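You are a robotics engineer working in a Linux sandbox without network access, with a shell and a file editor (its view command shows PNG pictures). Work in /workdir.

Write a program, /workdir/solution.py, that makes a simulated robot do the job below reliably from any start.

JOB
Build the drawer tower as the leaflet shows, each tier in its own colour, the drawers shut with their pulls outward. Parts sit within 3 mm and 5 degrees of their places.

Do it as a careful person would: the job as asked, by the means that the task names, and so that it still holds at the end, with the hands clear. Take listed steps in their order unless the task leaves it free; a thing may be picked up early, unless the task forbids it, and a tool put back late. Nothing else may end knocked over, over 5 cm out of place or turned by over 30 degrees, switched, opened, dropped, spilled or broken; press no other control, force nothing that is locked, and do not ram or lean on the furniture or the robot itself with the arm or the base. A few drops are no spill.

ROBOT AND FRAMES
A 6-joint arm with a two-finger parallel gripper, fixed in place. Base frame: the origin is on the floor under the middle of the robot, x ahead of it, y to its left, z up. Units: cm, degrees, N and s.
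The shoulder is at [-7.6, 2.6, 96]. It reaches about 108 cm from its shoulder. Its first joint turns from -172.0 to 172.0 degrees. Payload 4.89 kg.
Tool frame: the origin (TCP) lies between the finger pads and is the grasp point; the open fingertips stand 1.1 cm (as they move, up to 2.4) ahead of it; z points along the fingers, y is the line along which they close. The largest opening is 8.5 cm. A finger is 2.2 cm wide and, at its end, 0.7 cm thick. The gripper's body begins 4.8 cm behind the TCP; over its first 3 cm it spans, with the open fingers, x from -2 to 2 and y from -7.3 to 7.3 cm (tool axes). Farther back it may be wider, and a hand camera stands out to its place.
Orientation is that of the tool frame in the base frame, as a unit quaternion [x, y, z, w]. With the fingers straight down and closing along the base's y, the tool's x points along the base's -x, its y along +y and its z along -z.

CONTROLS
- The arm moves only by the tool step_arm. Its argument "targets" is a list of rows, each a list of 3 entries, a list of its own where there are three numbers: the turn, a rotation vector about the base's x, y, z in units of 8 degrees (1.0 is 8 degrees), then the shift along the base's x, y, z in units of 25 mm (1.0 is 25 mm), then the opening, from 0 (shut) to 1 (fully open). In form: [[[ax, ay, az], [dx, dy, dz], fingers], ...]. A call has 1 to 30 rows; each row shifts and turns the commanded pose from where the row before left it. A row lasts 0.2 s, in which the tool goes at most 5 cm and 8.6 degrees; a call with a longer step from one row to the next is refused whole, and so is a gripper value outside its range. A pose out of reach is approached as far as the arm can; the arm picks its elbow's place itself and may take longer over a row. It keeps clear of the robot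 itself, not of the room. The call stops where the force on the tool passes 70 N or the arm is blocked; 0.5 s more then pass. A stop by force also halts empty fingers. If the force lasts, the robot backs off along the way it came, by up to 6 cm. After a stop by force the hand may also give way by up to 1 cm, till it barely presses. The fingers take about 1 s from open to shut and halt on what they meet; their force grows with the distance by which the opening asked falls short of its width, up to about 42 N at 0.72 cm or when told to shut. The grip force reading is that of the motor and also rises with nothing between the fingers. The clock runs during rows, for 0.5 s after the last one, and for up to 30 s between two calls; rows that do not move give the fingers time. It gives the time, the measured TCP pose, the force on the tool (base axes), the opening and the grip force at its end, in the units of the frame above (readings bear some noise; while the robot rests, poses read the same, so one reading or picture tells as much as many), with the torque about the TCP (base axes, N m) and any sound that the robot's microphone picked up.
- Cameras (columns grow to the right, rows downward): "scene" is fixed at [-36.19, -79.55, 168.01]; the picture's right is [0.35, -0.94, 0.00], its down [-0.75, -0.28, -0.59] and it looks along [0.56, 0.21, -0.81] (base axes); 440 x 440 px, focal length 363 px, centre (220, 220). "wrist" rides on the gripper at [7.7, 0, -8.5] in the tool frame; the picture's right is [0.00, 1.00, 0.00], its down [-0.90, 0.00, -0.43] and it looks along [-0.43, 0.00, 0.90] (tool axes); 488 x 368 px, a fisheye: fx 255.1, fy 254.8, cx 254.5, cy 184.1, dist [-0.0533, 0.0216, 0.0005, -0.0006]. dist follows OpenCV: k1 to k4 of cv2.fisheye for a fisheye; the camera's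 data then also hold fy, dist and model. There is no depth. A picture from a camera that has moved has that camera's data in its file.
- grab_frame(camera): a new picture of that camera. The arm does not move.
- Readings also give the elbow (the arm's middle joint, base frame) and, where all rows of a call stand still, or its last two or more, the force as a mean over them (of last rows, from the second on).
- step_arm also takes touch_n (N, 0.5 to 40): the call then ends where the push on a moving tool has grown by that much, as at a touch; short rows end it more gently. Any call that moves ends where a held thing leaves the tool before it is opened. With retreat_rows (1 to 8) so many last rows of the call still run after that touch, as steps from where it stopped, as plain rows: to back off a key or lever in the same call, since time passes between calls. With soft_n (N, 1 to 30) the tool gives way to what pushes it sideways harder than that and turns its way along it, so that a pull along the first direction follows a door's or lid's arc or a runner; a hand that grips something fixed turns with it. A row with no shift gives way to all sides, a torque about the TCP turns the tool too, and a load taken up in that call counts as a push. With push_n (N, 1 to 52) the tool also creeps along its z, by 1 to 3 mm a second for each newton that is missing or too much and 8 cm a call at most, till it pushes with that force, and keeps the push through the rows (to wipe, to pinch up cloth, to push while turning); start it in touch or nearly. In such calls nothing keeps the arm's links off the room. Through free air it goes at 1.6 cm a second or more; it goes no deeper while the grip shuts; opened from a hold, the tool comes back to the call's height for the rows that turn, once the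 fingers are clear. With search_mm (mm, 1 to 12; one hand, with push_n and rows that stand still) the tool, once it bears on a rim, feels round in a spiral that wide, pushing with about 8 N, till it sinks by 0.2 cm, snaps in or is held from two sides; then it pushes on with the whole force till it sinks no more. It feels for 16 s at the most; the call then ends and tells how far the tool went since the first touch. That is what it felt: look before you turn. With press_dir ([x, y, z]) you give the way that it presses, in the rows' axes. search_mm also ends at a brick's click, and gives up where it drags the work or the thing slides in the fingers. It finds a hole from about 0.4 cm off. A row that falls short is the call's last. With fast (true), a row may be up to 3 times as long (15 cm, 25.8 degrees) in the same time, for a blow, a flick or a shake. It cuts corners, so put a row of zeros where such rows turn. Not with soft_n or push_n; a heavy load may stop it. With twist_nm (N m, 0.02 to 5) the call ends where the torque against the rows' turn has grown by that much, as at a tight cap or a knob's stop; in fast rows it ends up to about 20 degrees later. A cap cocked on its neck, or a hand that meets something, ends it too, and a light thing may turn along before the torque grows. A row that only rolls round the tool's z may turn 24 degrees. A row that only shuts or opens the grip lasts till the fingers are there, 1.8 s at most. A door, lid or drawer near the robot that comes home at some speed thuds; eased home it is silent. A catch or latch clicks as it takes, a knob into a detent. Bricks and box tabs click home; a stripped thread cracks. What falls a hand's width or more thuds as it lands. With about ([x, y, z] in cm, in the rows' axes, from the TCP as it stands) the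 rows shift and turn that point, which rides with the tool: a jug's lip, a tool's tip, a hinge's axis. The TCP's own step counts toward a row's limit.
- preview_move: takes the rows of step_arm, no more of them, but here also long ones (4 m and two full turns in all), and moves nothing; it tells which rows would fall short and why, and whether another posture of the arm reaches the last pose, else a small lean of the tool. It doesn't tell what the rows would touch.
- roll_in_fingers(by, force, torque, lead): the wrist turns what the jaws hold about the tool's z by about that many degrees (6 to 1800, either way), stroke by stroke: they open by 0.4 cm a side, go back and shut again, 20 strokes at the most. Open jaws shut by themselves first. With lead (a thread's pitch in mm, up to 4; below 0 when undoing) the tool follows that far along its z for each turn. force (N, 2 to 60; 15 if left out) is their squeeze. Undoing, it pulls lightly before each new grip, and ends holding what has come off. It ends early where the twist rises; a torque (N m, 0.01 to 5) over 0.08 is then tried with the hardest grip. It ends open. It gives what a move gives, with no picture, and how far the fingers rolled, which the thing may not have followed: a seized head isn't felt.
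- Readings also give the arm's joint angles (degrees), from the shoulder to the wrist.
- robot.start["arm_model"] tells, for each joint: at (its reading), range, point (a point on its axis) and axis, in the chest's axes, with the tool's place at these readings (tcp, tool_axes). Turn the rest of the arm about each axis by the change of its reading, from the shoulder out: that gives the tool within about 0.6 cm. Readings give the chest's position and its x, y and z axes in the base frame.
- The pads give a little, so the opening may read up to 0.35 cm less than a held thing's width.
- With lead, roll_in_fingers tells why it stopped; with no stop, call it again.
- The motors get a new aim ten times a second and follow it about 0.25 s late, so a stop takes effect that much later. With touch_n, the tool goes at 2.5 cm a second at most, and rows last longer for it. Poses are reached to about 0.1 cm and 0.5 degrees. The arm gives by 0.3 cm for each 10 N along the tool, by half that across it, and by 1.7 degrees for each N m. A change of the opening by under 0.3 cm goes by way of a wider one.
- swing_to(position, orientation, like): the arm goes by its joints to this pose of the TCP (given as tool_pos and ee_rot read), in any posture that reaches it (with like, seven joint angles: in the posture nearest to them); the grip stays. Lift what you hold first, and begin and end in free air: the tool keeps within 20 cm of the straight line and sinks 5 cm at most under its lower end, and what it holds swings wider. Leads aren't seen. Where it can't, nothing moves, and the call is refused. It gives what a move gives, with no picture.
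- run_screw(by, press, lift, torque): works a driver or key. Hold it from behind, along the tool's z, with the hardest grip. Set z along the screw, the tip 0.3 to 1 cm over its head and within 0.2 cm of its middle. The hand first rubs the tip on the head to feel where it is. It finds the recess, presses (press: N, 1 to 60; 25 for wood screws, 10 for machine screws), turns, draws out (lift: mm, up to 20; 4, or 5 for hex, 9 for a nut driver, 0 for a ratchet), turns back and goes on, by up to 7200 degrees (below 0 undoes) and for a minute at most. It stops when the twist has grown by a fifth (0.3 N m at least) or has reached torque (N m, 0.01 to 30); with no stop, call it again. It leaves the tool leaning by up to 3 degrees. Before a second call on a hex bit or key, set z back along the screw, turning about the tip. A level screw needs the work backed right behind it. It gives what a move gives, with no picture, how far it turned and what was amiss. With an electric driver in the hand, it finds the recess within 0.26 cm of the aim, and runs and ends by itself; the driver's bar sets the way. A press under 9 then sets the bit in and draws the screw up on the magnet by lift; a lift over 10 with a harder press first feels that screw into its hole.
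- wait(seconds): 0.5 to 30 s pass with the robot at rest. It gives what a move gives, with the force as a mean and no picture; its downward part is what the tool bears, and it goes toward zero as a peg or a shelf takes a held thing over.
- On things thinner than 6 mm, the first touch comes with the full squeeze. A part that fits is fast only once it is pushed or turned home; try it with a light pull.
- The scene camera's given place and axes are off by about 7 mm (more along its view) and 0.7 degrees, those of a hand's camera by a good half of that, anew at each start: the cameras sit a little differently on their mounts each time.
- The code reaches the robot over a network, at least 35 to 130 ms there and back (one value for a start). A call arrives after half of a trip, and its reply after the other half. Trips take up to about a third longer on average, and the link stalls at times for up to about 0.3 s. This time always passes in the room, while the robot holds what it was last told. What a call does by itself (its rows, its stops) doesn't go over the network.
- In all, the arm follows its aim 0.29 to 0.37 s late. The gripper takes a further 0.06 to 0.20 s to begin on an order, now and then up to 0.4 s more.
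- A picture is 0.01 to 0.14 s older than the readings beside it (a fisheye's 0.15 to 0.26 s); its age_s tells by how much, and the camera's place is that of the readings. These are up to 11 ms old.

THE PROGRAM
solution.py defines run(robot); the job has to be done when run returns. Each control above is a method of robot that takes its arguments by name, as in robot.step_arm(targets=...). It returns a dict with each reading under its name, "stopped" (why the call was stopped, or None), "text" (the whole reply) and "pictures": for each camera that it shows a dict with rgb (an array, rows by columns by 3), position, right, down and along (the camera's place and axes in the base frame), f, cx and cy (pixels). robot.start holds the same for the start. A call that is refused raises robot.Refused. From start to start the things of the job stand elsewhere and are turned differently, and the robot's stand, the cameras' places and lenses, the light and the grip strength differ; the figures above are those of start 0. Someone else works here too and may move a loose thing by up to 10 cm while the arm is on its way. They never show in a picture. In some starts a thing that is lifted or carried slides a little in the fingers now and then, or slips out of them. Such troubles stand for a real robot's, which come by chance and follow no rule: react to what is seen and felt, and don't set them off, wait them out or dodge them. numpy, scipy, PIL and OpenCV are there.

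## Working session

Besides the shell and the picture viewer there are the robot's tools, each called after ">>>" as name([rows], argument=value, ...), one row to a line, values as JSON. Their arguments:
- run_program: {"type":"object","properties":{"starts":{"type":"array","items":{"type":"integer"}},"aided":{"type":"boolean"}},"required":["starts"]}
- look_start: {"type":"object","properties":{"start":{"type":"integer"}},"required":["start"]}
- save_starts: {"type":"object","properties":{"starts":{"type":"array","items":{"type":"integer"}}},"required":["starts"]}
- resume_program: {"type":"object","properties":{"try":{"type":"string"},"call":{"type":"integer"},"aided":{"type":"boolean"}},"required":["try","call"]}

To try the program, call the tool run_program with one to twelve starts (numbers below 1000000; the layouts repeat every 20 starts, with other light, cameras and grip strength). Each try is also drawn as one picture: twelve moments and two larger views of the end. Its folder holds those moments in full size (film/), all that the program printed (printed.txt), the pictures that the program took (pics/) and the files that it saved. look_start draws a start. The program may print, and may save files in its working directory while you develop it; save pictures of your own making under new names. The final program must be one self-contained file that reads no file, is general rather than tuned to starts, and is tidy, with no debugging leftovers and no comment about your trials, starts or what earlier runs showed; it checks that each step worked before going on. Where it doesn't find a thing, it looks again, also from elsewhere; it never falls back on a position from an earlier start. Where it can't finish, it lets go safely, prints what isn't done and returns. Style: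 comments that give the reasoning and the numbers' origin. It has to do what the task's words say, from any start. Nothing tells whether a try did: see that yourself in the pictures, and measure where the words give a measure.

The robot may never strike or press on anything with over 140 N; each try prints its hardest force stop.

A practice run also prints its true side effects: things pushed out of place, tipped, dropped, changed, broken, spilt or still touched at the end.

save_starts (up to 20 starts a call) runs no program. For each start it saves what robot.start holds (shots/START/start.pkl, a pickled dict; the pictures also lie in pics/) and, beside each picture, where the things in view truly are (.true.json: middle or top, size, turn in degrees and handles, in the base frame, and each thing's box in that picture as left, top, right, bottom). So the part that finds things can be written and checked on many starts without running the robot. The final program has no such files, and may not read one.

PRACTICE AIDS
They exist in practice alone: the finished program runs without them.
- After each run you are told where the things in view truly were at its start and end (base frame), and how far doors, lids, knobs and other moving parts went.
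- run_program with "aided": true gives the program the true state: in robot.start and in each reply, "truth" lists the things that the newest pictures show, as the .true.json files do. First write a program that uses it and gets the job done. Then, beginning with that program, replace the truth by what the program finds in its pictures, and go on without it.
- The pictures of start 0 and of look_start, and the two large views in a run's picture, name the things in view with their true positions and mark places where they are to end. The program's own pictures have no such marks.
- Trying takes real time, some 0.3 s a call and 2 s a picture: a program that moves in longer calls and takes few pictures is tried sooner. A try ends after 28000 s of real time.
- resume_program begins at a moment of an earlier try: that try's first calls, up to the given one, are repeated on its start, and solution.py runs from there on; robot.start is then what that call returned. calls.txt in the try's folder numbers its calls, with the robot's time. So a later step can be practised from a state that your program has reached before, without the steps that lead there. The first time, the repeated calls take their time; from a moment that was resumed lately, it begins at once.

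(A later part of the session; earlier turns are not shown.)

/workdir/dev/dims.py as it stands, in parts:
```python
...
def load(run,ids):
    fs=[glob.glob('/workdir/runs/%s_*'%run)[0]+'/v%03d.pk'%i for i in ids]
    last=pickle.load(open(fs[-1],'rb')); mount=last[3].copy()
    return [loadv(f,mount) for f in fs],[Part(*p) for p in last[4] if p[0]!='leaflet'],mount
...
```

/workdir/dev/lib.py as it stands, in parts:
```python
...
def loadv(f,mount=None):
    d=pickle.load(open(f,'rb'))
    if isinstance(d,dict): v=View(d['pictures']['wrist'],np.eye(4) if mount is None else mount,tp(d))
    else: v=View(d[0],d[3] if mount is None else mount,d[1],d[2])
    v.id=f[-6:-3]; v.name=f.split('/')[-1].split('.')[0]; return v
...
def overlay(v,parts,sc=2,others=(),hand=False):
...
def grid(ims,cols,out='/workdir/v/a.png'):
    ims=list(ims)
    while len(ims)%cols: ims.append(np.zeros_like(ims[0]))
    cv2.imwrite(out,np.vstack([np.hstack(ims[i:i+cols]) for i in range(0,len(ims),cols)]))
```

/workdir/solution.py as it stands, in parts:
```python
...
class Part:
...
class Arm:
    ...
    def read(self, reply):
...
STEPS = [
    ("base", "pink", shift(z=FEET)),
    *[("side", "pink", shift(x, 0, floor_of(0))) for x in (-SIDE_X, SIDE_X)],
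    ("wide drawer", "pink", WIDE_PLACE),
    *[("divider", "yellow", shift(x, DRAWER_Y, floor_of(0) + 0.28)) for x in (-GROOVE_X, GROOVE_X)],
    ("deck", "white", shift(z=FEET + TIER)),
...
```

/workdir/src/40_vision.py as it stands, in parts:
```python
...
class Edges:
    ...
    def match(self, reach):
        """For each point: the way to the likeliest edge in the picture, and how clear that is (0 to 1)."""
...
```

```bash
cd /workdir && cp solution.py old/final_066.py; cat > dev/t066.py <<'E'
import numpy as np
D={2000:"37.0 -63.4 -154|s 31.1 -66.3 s 42.8 -60.4 w 36.7 -62.6 d 37.0 -63.4 s 31.1 -66.3 s 42.9 -60.5 m 33.8 -64.1 m 39.3 -61.3 d 37.0 -63.4 s 31.1 -66.3 s 42.9 -60.4 m 39.5 -61.1 m 33.8 -64.0 l 37.0 -63.3 c 35.0 -66.7",
2001:"40.4 -66.7 -153|s 34.5 -69.7 s 46.2 -63.7 w 40.1 -66.0 d 40.4 -66.7 s 34.5 -69.8 s 46.2 -63.7 m 42.7 -64.6 m 37.1 -67.5 d 40.3 -66.8 s 34.4 -69.7 s 46.1 -63.7 m 42.6 -64.6 m 37.2 -67.5 l 40.3 -66.7 c 38.3 -70.0",
2002:"53.8 -63.8 -143|s 48.5 -67.7 s 59.0 -59.9 w 53.3 -63.2 d 53.8 -63.8 s 48.6 -67.8 s 59.1 -59.9 m 50.8 -65.1 m 55.9 -61.3 d 53.8 -63.8 s 48.5 -67.7 s 59.0 -59.8 m 55.8 -61.3 m 50.9 -65.0 l 53.8 -63.7 c 52.6 -67.3",
2003:"49.1 -55.9 -127|s 45.2 -61.1 s 53.0 -50.6 w 48.5 -55.5 d 49.2 -55.9 s 45.2 -61.2 s 53.0 -50.6 m 50.4 -53.0 m 46.7 -58.0 d 49.1 -55.9 s 45.2 -61.1 s 53.0 -50.6 m 46.6 -57.9 m 50.3 -52.9 l 49.1 -55.9 c 48.8 -59.7",
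2004:"55.7 -30.8 -122|s 52.3 -36.4 s 59.2 -25.2 w 55.1 -30.2 d 55.8 -30.8 s 52.3 -36.3 s 59.2 -25.2 m 53.6 -33.0 m 56.9 -27.7 d 55.7 -30.7 s 52.2 -36.3 s 59.1 -25.2 m 53.4 -33.0 m 56.7 -27.8 l 55.6 -30.8 c 55.8 -34.7",
2005:"35.3 -55.9 -152|s 29.5 -59.0 s 41.1 -52.9 w 34.9 -55.2 d 35.4 -55.9 s 29.6 -59.0 s 41.1 -52.8 m 32.3 -56.7 m 37.8 -53.7 d 35.4 -55.8 s 29.6 -58.9 s 41.1 -52.8 m 32.2 -56.6 m 37.8 -53.6 l 35.3 -55.8 c 33.5 -59.2",
2006:"39.4 -57.1 -149|s 33.8 -60.5 s 45.0 -53.8 w 39.1 -56.4 d 39.5 -57.2 s 33.8 -60.5 s 45.0 -53.8 m 41.7 -54.9 m 36.4 -58.1 d 39.4 -57.1 s 33.7 -60.5 s 44.9 -53.8 m 36.3 -58.1 m 41.6 -54.9 l 39.3 -57.1 c 37.5 -60.6",
2007:"45.5 -51.0 -142|s 40.3 -55.1 s 50.6 -47.1 w 44.9 -50.4 d 45.5 -51.1 s 40.2 -55.2 s 50.6 -47.2 m 47.4 -48.7 m 42.5 -52.5 d 45.4 -51.1 s 40.2 -55.1 s 50.6 -47.1 m 42.4 -52.5 m 47.4 -48.6 l 45.4 -51.0 c 44.1 -54.6",
2008:"42.7 -56.8 -147|s 37.2 -60.5 s 48.2 -53.3 w 42.2 -56.3 d 42.7 -56.9 s 37.3 -60.6 s 48.2 -53.4 m 39.7 -58.0 m 44.9 -54.6 d 42.7 -56.9 s 48.2 -53.2 m 39.7 -58.1 m 45.0 -54.5 l 42.7 -56.9 c 41.3 -60.5",
2009:"42.4 -58.7 -148|s 36.8 -62.2 s 47.9 -55.2 w 41.8 -58.0 d 42.4 -58.8 s 36.9 -62.3 s 48.0 -55.3 m 39.3 -59.8 m 44.6 -56.5 d 42.4 -58.7 s 36.9 -62.2 s 48.0 -55.2 m 39.5 -59.7 m 44.7 -56.4 l 42.4 -58.7 c 40.7 -62.1",
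2010:"66.3 -12.4 -101|s 65.0 -18.9 s 67.6 -6.1 w 65.5 -12.3 d 66.3 -12.5 s 65.0 -19.0 s 67.6 -6.1 m 65.0 -15.5 m 66.2 -9.4 d 66.3 -12.6 s 64.9 -19.0 s 67.5 -6.1 m 66.1 -9.4 m 64.9 -15.5 l 66.2 -12.5 c 67.6 -16.0",
2011:"41.1 -52.3 -146|s 35.7 -56.0 s 46.5 -48.7 w 40.7 -51.7 d 41.1 -52.4 s 35.7 -56.1 s 46.6 -48.7 m 38.1 -53.6 m 43.4 -50.0 d 41.1 -52.4 s 35.7 -56.1 s 46.5 -48.6 m 38.1 -53.6 m 43.2 -50.0 l 41.1 -52.3 c 39.5 -56.0"}
R={}
for k,s in D.items():
    b,r=s.split('|'); x,y,a=map(float,b.split()); r=r.split()
    R[k]=[(r[i],complex(float(r[i+1])-x,float(r[i+2])-y)*np.exp(-1j*np.radians(a))) for i in range(0,len(r),3)]
exec(open('/workdir/dev/lib.py').read())
nom={}
for (kind,c,pl) in STEPS:
    m=Part(kind,c,pl).middle-Part('base','pink',STEPS[0][2]).middle
    nom[{'side':'s','wide drawer':'w','deck':'d','small drawer':'m','top':'l','cup':'c'}.get(kind,kind)]=complex(abs(m[0]),m[1])
print({k:np.round(v,2) for k,v in nom.items()})
print('mean',{t:np.round(np.mean([complex(abs(z.real) if t in 'smc' else z.real,z.imag) for r in R.values() for u,z in r if u==t]),2) for t in 'swdmlc'})
for k,r in R.items():
    e=[(round(abs(complex(abs(z.real),z.imag)-nom[t]),2),t) for t,z in r]; print(k,sorted(e)[-3:])
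E
python dev/t066.py; ls runs/066_start2008 runs/066_start2008/film; ls runs/066_start2008/pics | wc -l;  ls runs/066_start2008/pics | tail -4
```

```text
{'base': np.complex128(0j), 's': np.complex128(6.55+0j), 'w': np.complex128(-0.81j), 'divider': np.complex128(2-0.15j), 'd': np.complex128(0j), 'l': np.complex128(0j), 'm': np.complex128(3.1-0.81j), 'c': np.complex128(3.26+2.09j)}
mean {'s': np.complex128(6.56+0.02j), 'w': np.complex128(0.01-0.79j), 'd': np.complex128(0.02+0.04j), 'm': np.complex128(3.12-0.73j), 'l': np.complex128(0.03-0.04j), 'c': np.complex128(3.26+2.07j)}
2000 [(0.13, 's'), (0.16, 's'), (0.22, 'm')]
2001 [(0.17, 's'), (0.2, 'm'), (0.2, 'm')]
2002 [(0.1, 'l'), (0.11, 'm'), (0.2, 'c')]
2003 [(0.1, 'm'), (0.1, 'w'), (0.16, 'm')]
2004 [(0.19, 'w'), (0.23, 'm'), (0.25, 'm')]
2005 [(0.14, 'd'), (0.15, 'm'), (0.19, 'm')]
2006 [(0.14, 'd'), (0.14, 's'), (0.18, 'c')]
2007 [(0.24, 's'), (0.25, 'm'), (0.28, 'm')]
2008 [(0.25, 's'), (0.26, 'c'), (0.29, 'm')]
2009 [(0.15, 'm'), (0.16, 'm'), (0.17, 'w')]
2010 [(0.22, 'm'), (0.23, 'm'), (0.23, 's')]
2011 [(0.21, 'm'), (0.24, 'm'), (0.24, 'm')]
runs/066_start2008:
calls.txt
film
film.png
pics
printed.txt
solution.py

runs/066_start2008/film:
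00_0s.png
01_30s.png
02_89s.png
03_145s.png
04_202s.png
05_288s.png
06_404s.png
07_557s.png
08_730s.png
09_902s.png
10_1054s.png
11_1227s.png
286
816_wrist.json
816_wrist.png
834_wrist.json
834_wrist.png
```

View /workdir/runs/066_start2008/film.png

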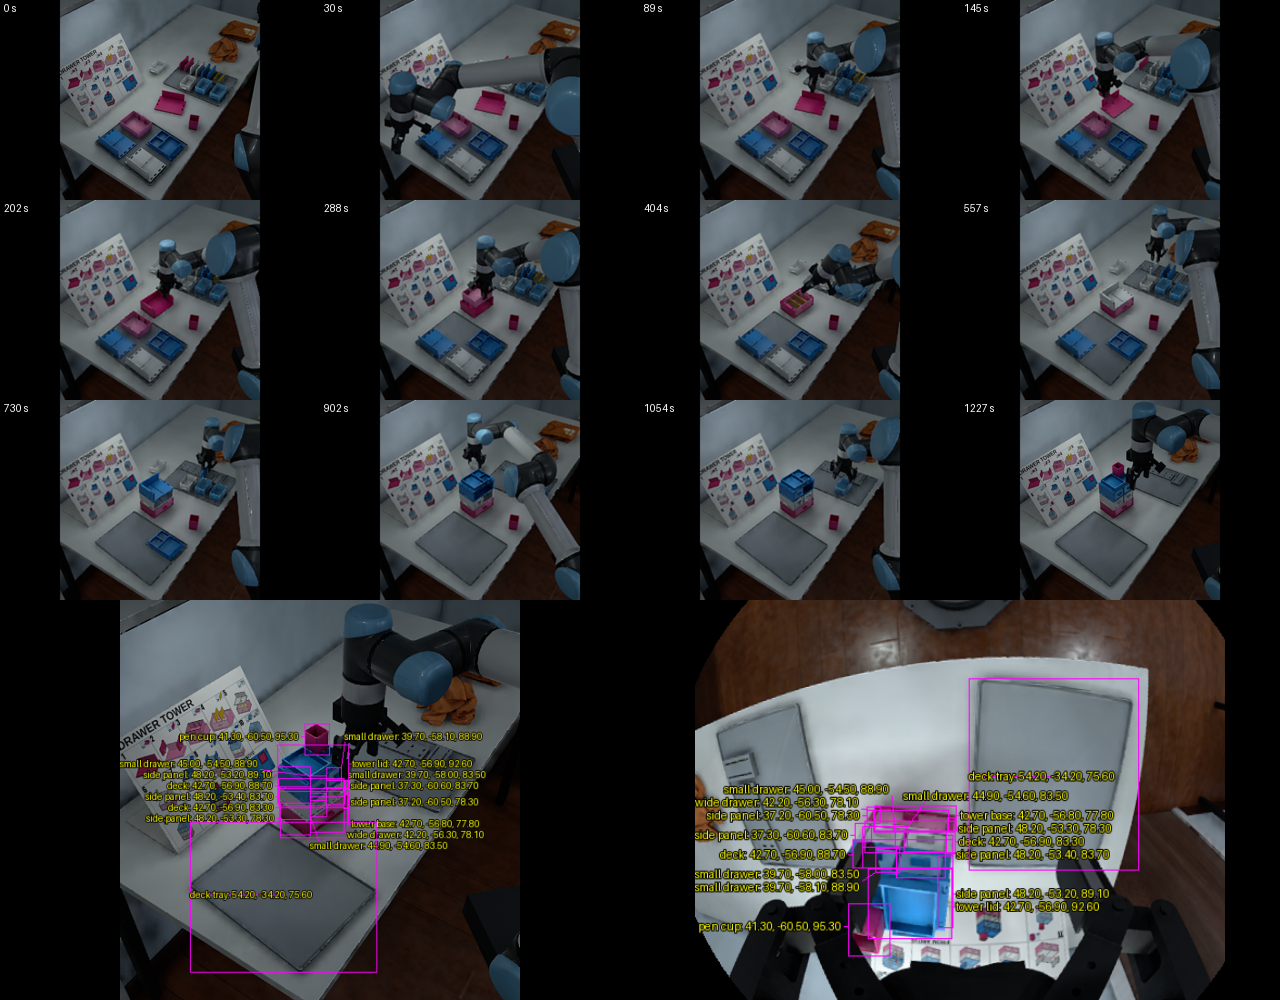

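```bash
cd /workdir && cat >> dev/t066.py <<'E'
print()
for k,r in R.items():
    print(k,' '.join('%s%+.0f%+.0f'%(t,10*(z.real-np.sign(z.real)*nom[t].real),10*(z.imag-nom[t].imag)) for t,z in r))
E
python dev/t066.py | tail -12; sed -n 1,3p runs/066_start2008/calls.txt; grep -c grab runs/066_start2008/calls.txt; grep -n "WIDE_PLACE\|SMALL_X\|def floor_of" -A1 src/20_shapes.py | head -40
```

```text
2000 s+0+0 s+0-2 w-1-0 d-0+0 s+0+0 s-0-0 m+1+0 m+1-1 d-0+0 s+0+0 s-1-1 m-2-2 m+0-1 l-0-1 c-0-0
2001 s+1-0 s+0-0 w-1+1 d-0+0 s+1+1 s+0-0 m+1-0 m+2+0 d+1+0 s+2-1 s+1-1 m+2-1 m+1+1 l+1-0 c+1-1
2002 s+0-1 s+1+0 w+0+0 d-0+0 s+0+1 s-0+1 m+1+0 m-1+1 d-0+0 s+0-1 s-0-1 m-0+0 m-1+0 l-1-1 c-2-0
2003 s-1+0 s-0-1 w+0+1 d-1+1 s+0+1 s-0-1 m+0+1 m+0+2 d-0+0 s-1+0 s-0-1 m+0+0 m-0-0 l-0+0 c-0-0
2004 s+0+1 s-1+0 w-2-0 d-1+1 s-1+0 s-1+0 m-1+2 m-2+2 d-1-1 s-0-1 s-0-1 m-0+0 m+0+1 l+1-1 c-0+1
2005 s+0+0 s+0+1 w+0+0 d-1+0 s-1+1 s-0-0 m-1+1 m-1+0 d-1-0 s-1-0 s-0-0 m-0-0 m-2-0 l-0-1 c-1-0
2006 s+0+0 s+1+1 w-1+1 d-0+1 s+0+0 s+1+1 m-0+1 m-0+1 d-0+0 s+1-0 s+1+0 m+1+1 m+1+1 l+1-1 c+2-1
2007 s+1+0 s+1+1 w+1-0 d+1+1 s+2+0 s+2+1 m+2+2 m+2+1 d+1+0 s+2-0 s+1+1 m+3+1 m+1+1 l+1-1 c+1-1
2008 s+1+1 s+0+1 w+1+1 d+1+1 s+0+2 s+1+1 m+1+2 m+1+2 d+1+1 s-0-0 m+1+3 m-1+1 l+1+1 c-1+3
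2009 s+1+0 s+0-1 w+1-1 d+1+1 s+0+1 s-0+1 m+1+1 m+1+1 d-0+0 s-0+1 s-1-0 m-1+1 m-1+1 l-0+0 c-0-1
2010 s+1-0 s+1+1 w+1+0 d+1+0 s+2-0 s+1+1 m+2+1 m+2+1 d+2+0 s+2-1 s+1-0 m+2+0 m+2+0 l+1-1 c+0-1
2011 s-0+0 s+1+0 w-0+1 d+1+1 s+1+1 s-0+1 m+1+2 m-1+2 d+1+1 s+1+1 s+0-0 m+1+2 m+1+1 l-0+0 c+1+1
1 0.0 s grab_frame
2 6.8 s step_arm
3 9.2 s step_arm
141
```

```bash
cd /workdir && cat > dev/ends.py <<'E'
# python dev/ends.py RUN : for each start, the last wrist picture that shows much yellow, and the last picture
import sys,glob,cv2,numpy as np
ims=[]
for d in sorted(glob.glob('runs/%s_*'%sys.argv[1])):
    fs=sorted(glob.glob(d+'/pics/*_wrist.png'),key=lambda f:int(f.split('/')[-1].split('_')[0]))
    last=None
    for f in fs[:len(fs)//2+10]:
        im=cv2.imread(f); b,g,r=np.moveaxis(im[70:270,150:350].astype(float)+5,-1,0)
        y=(g>1.6*b)&(r>.95*g)&(r<1.45*g)&(g>50); p=(r>1.3*g)&(b>1.05*g)&(r>b)
        if y.sum()>600 and p.sum()>6000: last=im
    pair=[(x if x is not None else np.zeros((368,488,3),np.uint8))[10:310,115:385].copy() for x in (last,cv2.imread(fs[-1]))]
    cv2.putText(pair[0],d[-4:],(3,14),0,.5,(0,255,255),1); ims.append(np.hstack(pair))
while len(ims)%3: ims.append(np.zeros_like(ims[0]))
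cv2.imwrite('v/a.png',np.vstack([np.hstack(ims[i:i+3]) for i in range(0,len(ims),3)]))
E
python dev/ends.py 066
```

```text
(no output)
```

View /workdir/v/a.png

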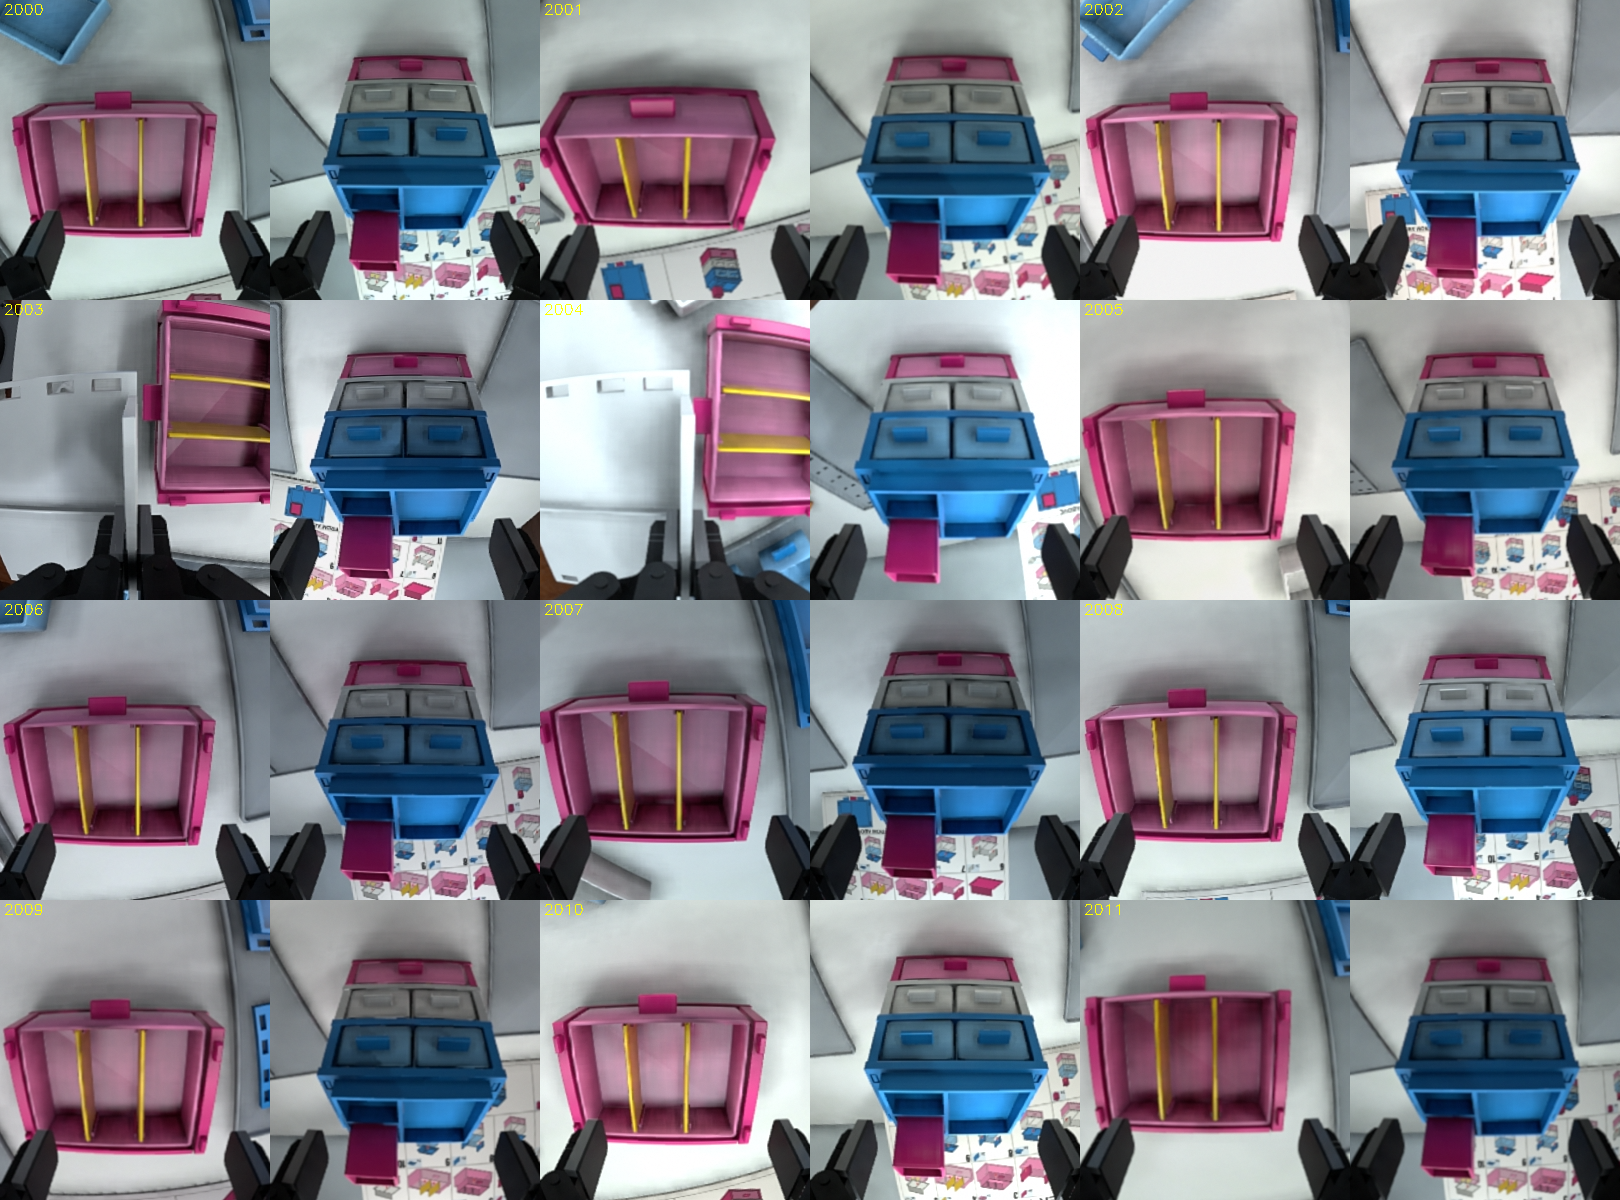

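```bash
cd /workdir; for s in 1188 1187 1182 1185; do echo == $s; grep -n "TROUBLE\|LOST\|around\|guess" runs/065_start$s/log.txt | head -14 | cut -c1-150; done
```

```text
== 1188
74:TROUBLE practice drop call 105 208.0
85:  guess pink side [ 25.56 -56.39  80.12] 89 0.36 5.5
86:  guess pink side [ 47.55 -46.1   79.95] 90 0.49 1.8
87:  guess pink side [ 22.68 -53.43  75.44] 90 0.95 18.4
88:  guess pink side [ 22.67 -53.44  75.44] 90 0.68 11.8
89:around [ 31.01 -67.99  77.  ] 3 lacking []
300:TROUBLE practice drop call 595 1011.4
303:  guess pink cup [ 30.27 -39.9   78.08] 0 0.82 14.4
304:  guess pink cup [ 30.55 -39.99  78.28] 7 0.75 10.9
305:  guess pink cup [ 30.43 -39.94  78.13] 3 0.61 6.5
306:  guess pink cup [ 31.35 -39.28  78.12] 90 0.53 5.5
307:  guess pink cup [ 30.3  -40.99  77.62] 90 0.47 4.9
308:  guess pink cup [ 30.26 -40.91  77.62] 90 0.55 3.7
309:around [ 25.26 -39.78  77.  ] 3 lacking [('small drawer', 'blue')]
== 1187
42:TROUBLE the pink base does not stand as it was last seen call 33 94.9
50:  guess pink base [ 47.88 -53.76  77.82] 0 0.96 32.5
51:  guess pink base [ 47.79 -53.86  77.83] 0 0.68 16.0
52:  guess pink base [ 46.86 -54.45  77.83] 0 0.46 0.7
53:around [ 39.81 -54.34  77.  ] 3 lacking []
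188:TROUBLE practice drop call 274 472.7
193:  guess white side [ 48.03 -63.76  79.95] 90 0.54 4.5
194:  guess white side [ 53.02 -43.59  75.44] 90 0.51 2.3
195:  guess white side [ 52.94 -43.81  76.72] 75 0.58 5.7
196:  guess white side [ 39.68 -30.31  75.94] 90 0.47 0.9
197:around [ 51.07 -46.67  77.  ] 3 lacking [('side', 'white')]
200:  guess white side [ 42.82 -52.43  81.85] 90 0.42 -0.8
201:  guess white side [ 42.38 -52.72  81.84] 90 0.5 2.5
207:  guess white side [ 11.25 -74.05  78.59] 0 0.43 -0.2
== 1182
171:TROUBLE practice drop call 396 670.5
176:  guess blue side [ 54.4  -47.92  80.45] 90 0.66 6.5
177:  guess blue side [ 54.51 -48.91  80.45] 90 0.51 3.4
178:  guess blue side [ 56.12 -48.49  80.38] 78 0.62 4.5
179:  guess blue side [ 42.94 -53.94  75.94] 90 0.67 4.9
180:  guess blue side [ 41.81 -54.96  75.94] 90 0.51 1.4
181:around [ 48.52 -68.79  77.  ] 3 lacking [('side', 'blue')]
184:  guess blue side [ 59.71 -66.38  87.23] 90 0.42 -0.6
185:  guess blue side [ 53.38 -63.47  87.25] 90 0.49 1.9
188:  guess blue side [ 55.13 -96.36  80.35] 84 0.55 5.9
189:around [ 36.58 -94.57  77.  ] 3 lacking [('side', 'blue')]
195:  guess blue side [ 29.06 -64.31  80.45] 90 0.36 -3.1
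196:  guess blue side [ 42.82 -54.54  76.09] 92 0.75 6.6
198:TROUBLE no blue side was found call 430 743.8
== 1185
51:TROUBLE the pink base does not stand as it was last seen call 31 89.3
58:  guess pink base [ 40.24 -52.38  77.82] 0 0.93 31.0
59:  guess pink base [ 40.24 -52.37  77.83] 0 0.92 30.5
60:around [ 37.69 -50.23  77.  ] 3 lacking []
130:TROUBLE practice drop call 105 221.5
140:  guess pink side [ 27.26 -61.76  80.45] 90 0.44 -0.3
141:  guess pink side [ 26.15 -59.08  80.45] 90 0.5 2.1
142:  guess pink side [ 26.38 -59.83  79.95] 90 0.53 3.4
143:around [ 26.41 -60.15  77.  ] 3 lacking [('side', 'pink')]
154:  guess pink side [  5.85 -72.14  79.86] 94 0.52 1.7
155:  guess pink side [  5.15 -74.3   79.86] 90 0.59 1.8
156:around [ 22.6  -91.84  77.  ] 3 lacking [('side', 'pink')]
172:TROUBLE no pink side was found call 140 287.5
175:around [ 76.79 -21.71  77.  ] 3 lacking [('side', 'pink')]
```

```bash
cd /workdir && sed -n 60,300p src/50_finding.py; grep -n "^TUMBLED" -B3 -A6 src/*.py
```

```text
            score = np.zeros(size, np.float32)
            offsets = np.round(xy @ turn(z=yaw)[:2, :2].T / self.cell).astype(int) + margin
            for (i, j), (_, _, z, feature, weight) in zip(offsets, template):
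                if not isinstance(feature, str):
                    feature = round((feature + yaw) * self.DIRECTIONS / 180) % self.DIRECTIONS
                key = round(z), feature, weight
                if key not in padded:
                    padded[key] = np.pad(np.float32(weight) * self.layer(round(z))[feature], margin)
                score += padded[key][i:i + size[0], j:j + size[1]]
            cells = np.argwhere((score == cv2.dilate(score, np.ones((7, 7)))) & (score > 0.6 * score.max()))
            peaks += [(score[i, j], *self.xy[i, j], yaw) for i, j in cells]
        best = []
        for score, x, y, yaw in sorted(peaks, reverse=True):
            if all(np.hypot(x - b[1], y - b[2]) > 1.6 or abs(wrap(yaw - b[3])) > 25 for b in best):
                best.append((score, x, y, yaw))
                if len(best) == count:
                    break
        return [(score, shift(x, y) @ turn(z=yaw)) for score, x, y, yaw in best]


# The leaflet is an A3 sheet that leans back by 30 degrees. These are its coloured pictures and
# some blank spots, in cm to the right of and up from the middle of its lower edge.
LEAFLET_MARKS = {
    "blue": [(10, 4.5), (14.5, 3), (9, 7), (-4, 6), (-16, 4.7), (-8, 14), (8, 13.5), (16, 13.5), (0, 13.3)],
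    "pink": [(14.2, 6.2), (-4, 2.3), (-2.8, 7.7), (-13, 8.5), (-16, 1.8), (-16, 11), (-8, 11), (0, 11), (8, 11),
             (16, 11), (-16, 21), (-8, 20.3), (0, 20.5), (8, 20), (16.5, 19.8)],
    "white": [(3, 5), (-9.5, 5), (18.5, 4), (12, 28.5), (-12, 2), (4, 12), (-4, 13), (12, 12), (-4, 19), (4, 19)]}


def find_leaflet(views, hub):
    """The leaflet, or None unless at least half of its marks are seen."""
    template = [(a, b * 0.5, TABLE + b * 0.866, colour, 1 / 34)
                for colour, marks in LEAFLET_MARKS.items() for a, b in marks]
    for share, pose in Chart(views, hub, 130, 0.8).places(template, range(-180, 180, 3), 30):
        # The kit has the same colours. But the leaflet stands behind it and faces the robot, to be read.
        away = pose[:2, 3] - hub[:2]
        if share > 0.5 and length(away) > 70 and away @ pose[:2, 1] > 0.75 * length(away):
            return Part("leaflet from afar", "white", shift(z=TABLE) @ pose @ turn(x=-30))
    return None


def resting(kind, attitude, level):
    """The pose of a part in this attitude, with its middle over the origin and its underside so far above the table."""
    shape = SHAPES[kind]
    middle, lowest = carry(attitude, shape.middle), carry(attitude, shape.corners)[:, 2].min()
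    return shift(-middle[0], -middle[1], TABLE + level - lowest) @ attitude


def template_of(part):
    """The level edges and the coloured spots that the part shows from above."""
    shape, rows = part.shape, []
    eye = carry(inverse(part.pose), part.middle + [0, 0, 200])
    points, along = carry(part.pose, shape.points), shape.along @ part.pose[:3, :3].T
    keep = (shape.outer & (np.abs(along[:, 2]) < 0.1) & (shape.outward @ part.pose[2, :3] > 0)
            & ~ray_blocked(eye, shape.probes, shape.boxes))
    for point, way in zip(points[keep], along[keep]):
        if all(length(point - row[:3]) > 0.9 for row in rows):
            rows.append((*point, np.degrees(np.arctan2(way[1], way[0]))))
    spots = carry(part.pose, shape.spots[~ray_blocked(eye, shape.spots, shape.boxes)])
    colour = part.colour
    if colour == "white":       # in shade it is as grey as the trays, so only faces in full light count
        spots, colour = spots[box_distance(carry(inverse(part.pose), spots - [0, 0, 0.04]), shape.boxes) < 0], "bright"
    spots = spots[spots[:, 2] > TABLE + 0.45]
    spots = spots[::len(spots) // 24 + 1]
    # The few edges across a long part tell more than the many along it.
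    counts = collections.Counter(round(row[3]) % 180 for row in rows)
    weights = np.array([counts[round(row[3]) % 180] ** -0.6 for row in rows])
    return ([(*row, 0.6 * weight / weights.sum()) for row, weight in zip(rows, weights)]
            + [(*spot, colour, 0.4 / len(spots)) for spot in spots])


def clash(a, b, slack):
    """Would the two parts reach into each other's outlines by more than `slack`, or be one and the same?"""
    return length(a.middle - b.middle) < 1.5 or any(
        (box_distance(carry(inverse(q.pose) @ p.pose, p.shape.balls[:, :3]), q.shape.outline) - p.shape.balls[:, 3]).min() < -slack
        for p, q in ((a, b), (b, a)))


def shown(part, view, others=()):
    """The share of the part that the view should show."""
    return view.visible(carry(part.pose, part.shape.balls[::3, :3]), others).mean()


def nearest_views(part, views, count):
    """The views that show most of the part, and largest."""
    return sorted(views, key=lambda view: shown(part, view) / length(part.middle - view.camera[:3, 3]))[-count:]


def underside(part):
    """Height of the surface on which the part stands."""
    return carry(part.pose, part.shape.corners)[:, 2].min() - {"base": FEET, "side": 0.1}.get(part.kind, 0) * part.upright


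def in_rack(part):
    return part.kind in RACKED and tilt_of(part.pose) < 3 and abs(underside(part) - TABLE - TRAY) < 0.2


def raised(part):
    """It has fallen onto something."""
    return underside(part) > TABLE + TRAY + 0.3


def levelled(part, level=None):
    """The part's pose with its underside at this level, or else on the table or a tray, whichever is nearer."""
    height = underside(part) - TABLE
    return shift(z=(TRAY * (height > TRAY / 2) if level is None else level) - height) @ part.pose


BORNE_OUT = 0.62    # parts in their true places score 0.75 to 0.98


def judge(part, views, others):
    """How well the pictures bear out the part in its place, from 0 to 1."""
    return support([part], views, others) * min(1, colour_share(part, views, others) / 0.7)


def evidence(part, views, others):
    """To weigh poses against each other: an edge that is seen speaks for one about as much as a missing edge against it."""
    hit, total = tally([part], views, others)
    return hit - 0.45 * total


def face_about(part, views, others):
    """Only a pull, a low wall or an opening tells front from back, so weigh both ways, over all views so far."""
    if not part.upright:    # from farther off, an open side looks like a closed one
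        views = [view for view in views if length(part.middle - view.camera[:3, 3]) < 26]
    elif part.kind in ALIKE:
        return
    centre = shift(z=part.shape.middle[2])
    twin = part.at(part.pose @ centre @ turn(*180 * np.round(part.pose[2, :3])) @ inverse(centre))
    part.facing += evidence(part, views, others) - evidence(twin, views, others)
    if part.facing < 0:
        part.pose, part.facing = twin.pose, -part.facing


def likely_places(kind, colour, chart, attitude, level=TRAY / 2):
    """Poses at which the chart looks like such a part in this attitude, best first.
    The usual level serves for table and tray."""
    model = Part(kind, colour, resting(kind, attitude, level))
    yaws = range(0, 360 // len(ALIKE.get(kind, [0])) if model.upright else 360, 5)
    return [pose @ model.pose for _, pose in chart.places(template_of(model), yaws, 40)]


def slide_onto_colour(divider, views, others):
    """An upright divider's ends are too short to fit by. But nothing else has its colour, so it is slid along
    its length, by up to 2 cm, till all that stands out of the rack shows that colour."""
    step, (_, half, top) = 0.05, divider.shape.high
    along = np.arange(-half - 2, half + 2 + step / 2, step)
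    points = carry(divider.pose, [(0, y, z) for y in along for z in np.linspace(RACK_TOP - TRAY, top - step, 4)])
    misses = sum(view.visible(points, others) & ~shows_colour(view, points, divider.colour) for view in views)
    counts = np.convolve(misses.reshape(len(along), -1).sum(1), np.ones(round(2 * half / step) + 1), "valid")
    slides = np.linspace(-2, 2, len(counts))
    divider.pose = divider.pose @ shift(y=slides[(counts + 4 * np.abs(slides)).argmin()])


def settled(guess, views, others, across=0.7):
    """The guess fitted to the views, on the table or on a tray, whichever they bear out better."""
    levels = (TRAY,) if guess.kind in RACKED and tilt_of(guess.pose) < 20 else (0, TRAY)    # the racks stand on a tray
    if raised(guess):
        levels = (underside(guess) - TABLE,)
    tries = [guess.at(levelled(guess, level)) for level in levels]
    for part in tries:
        fit([part], views, others, resting_frame(part), (1, 1, 0.02, 1e-3, 1e-3, 6), (across, 0.7, 0, 0, 0, 4), (3, 2, 2))
        if part.kind == "divider" and in_rack(part) and views:
            slide_onto_colour(part, views, others)
    return max(tries, key=lambda part: support([part], views, others))


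def propped(part, views, others):
    """The part as it is or, if the views clearly bear that out better, with one side propped up."""
    frame, tries = resting_frame(part), [part]
    for axis, angle in itertools.product("xy", (-12, -6, 6, 12)):
        tries.append(settled(part.at(frame @ turn(**{axis: angle}) @ inverse(frame) @ part.pose), views, others))
        fit(tries[-1:], views, others, resting_frame(tries[-1]), (0.3, 0.3, 0.3, 3, 3, 2), (0, 0, 0.3, 3, 3, 0))
    return max(tries, key=lambda trial: support([trial], views, others) + 0.08 * (trial is part))


def confirm(kind, colour, count, choices, views, others, fallen):
    """Fit the first few guesses that lie clear of the `others`; returns up to `count` true parts.

    Each of the choices is a list of poses in one attitude. A `fallen` part may lie on a rim or on its neighbour.
    """
    def clear_of(things, part, more=0):
        slack = 1.0 if fallen and not (kind in RACKED and part.upright) else 0.3
        return not any(clash(part, thing, slack + more) for thing in things)

    def possible(part):     # what little shows of a place that is mostly hidden would fit almost anything
        return (raised(part) or clear_of(others, part, 0.3)) and any(shown(part, view, others) > 0.35 for view in views)

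    scored, found = [], []
    for poses in choices:
        for guess in itertools.islice(filter(possible, (Part(kind, colour, pose) for pose in poses)), 3 + 3 * count):
            near = nearest_views(guess, views, 4)
            across = 1.3 if kind in RACKED else 0.7     # the chart may take a thin part's lower edge for its upper one
            part = settled(guess, near, others, across)
            if judge(part, near, others) > 0.4:     # from nearer by, a second fit may get it right
                part = max(part, settled(part, near, others, across), key=lambda part: support([part], near, others))
                if fallen and not in_rack(part):
                    part = propped(part, near, others)
                face_about(part, nearest_views(part, views, 6), others)
                log("  guess", part, part.middle, round(tilt_of(part.pose)), round(judge(part, near, others), 2), round(evidence(part, near, others), 1)) if fallen else None
                # Out of its rack, a thin part has so few edges that other things may happen to fit them.
                stray = kind in RACKED and not in_rack(part)
                if judge(part, near, others) > BORNE_OUT and not (stray and evidence(part, near, others) < 10):
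                    scored.append((evidence(part, near, others), part))
    for weight, part in sorted(scored, key=lambda pair: -pair[0]):
        # A flat side may lie on the base, within its outline. There it needs a little more evidence.
        if len(found) < count and (clear_of(found + others, part) or part.flat and weight > 12):
            found.append(part)
    return found


def bare_spots(views, around, reach, things, vacated):
    """A measure for points: how far inside the bare table they lie, or inside a `vacated` part's place."""
    chart = Chart(views, around, reach, 0.5, things)
    layer, size = chart.layer(TABLE), chart.xy.shape[:2]

    def distance(part):
        cells = np.dstack([chart.xy, np.full(size, part.middle[2])]).reshape(-1, 3)
        return box_distance(carry(inverse(part.pose), cells), part.shape.outline).reshape(size)

    shaded = np.min([distance(part) for part in things], 0) < 4       # shadows have edges too
    plain = np.max([layer[i] for i in range(chart.DIRECTIONS)], 0) < 0.5
    bare = np.where(shaded, layer["bright"] > 0.7, (layer["bright"] > 0.85) & plain)
    for part in vacated:
        on_table = underside(part) < TABLE + TRAY / 2       # on a tray, its rim may be hidden right behind the part
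        bare |= distance(part) < (np.where(layer["seen"] > 0, 1.5, 3) if on_table else 0.5)
    bare = np.pad(cv2.morphologyEx(bare.astype(np.uint8), cv2.MORPH_CLOSE, np.ones((2, 2)))[1:-1, 1:-1], 1)
    inside = cv2.distanceTransform(bare, cv2.DIST_L2, 5) * chart.cell

    def depth(points):
        index = np.round((points[..., :2] - chart.xy[0, 0]) / chart.cell).astype(int).clip(0, np.array(size) - 1)
        return inside[index[..., 0], index[..., 1]]
    return depth


src/20_shapes.py-148-
src/20_shapes.py-149-# How parts may come to lie after a fall. Their upper side is toward -y, where the hand comes from.
src/20_shapes.py-150-UPRIGHT, ON_BACK = np.eye(4), turn(z=180) @ turn(x=-90)
src/20_shapes.py:151:TUMBLED = {"small drawer": [ON_BACK, turn(y=90) @ ON_BACK, turn(y=-90) @ ON_BACK, turn(y=180)],
src/20_shapes.py-152-           "wide drawer": [ON_BACK], "cup": [ON_BACK],
src/20_shapes.py-153-           "side": [turn(x=90), turn(y=-90)]}       # on its end, and flat
src/20_shapes.py-154-
src/20_shapes.py-155-
src/20_shapes.py-156-class Part:
src/20_shapes.py-157-    def __init__(self, kind, colour, pose):
```

```bash
cd /workdir && cat > dev/after.py <<'E'
exec(open('/workdir/dev/lib.py').read())
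import re
ims=[]
for s,which in (('1188',1),('1187',0),('1182',0),('1185',0)):
    d='runs/065_start'+s; L=open(d+'/log.txt').read().split('\n')
    i=[k for k,l in enumerate(L) if 'TROUBLE practice' in l][which]
    vid=[int(m[2]) for l in L[:i] for m in [re.match(r'  (refit|edgewise|held|taken|check|track) (\d+)',l)] if m][-1]
    print(s,vid)
    for k in (1,2,3):
        v=loadv('%s/v%03d.pk'%(d,vid+k)); v.name=s+':%d'%(vid+k); ims.append(overlay(v,[],1.2))
grid(ims,3)
E
python dev/after.py
```

```text
1188 112
1187 55
1182 71
1185 29
```

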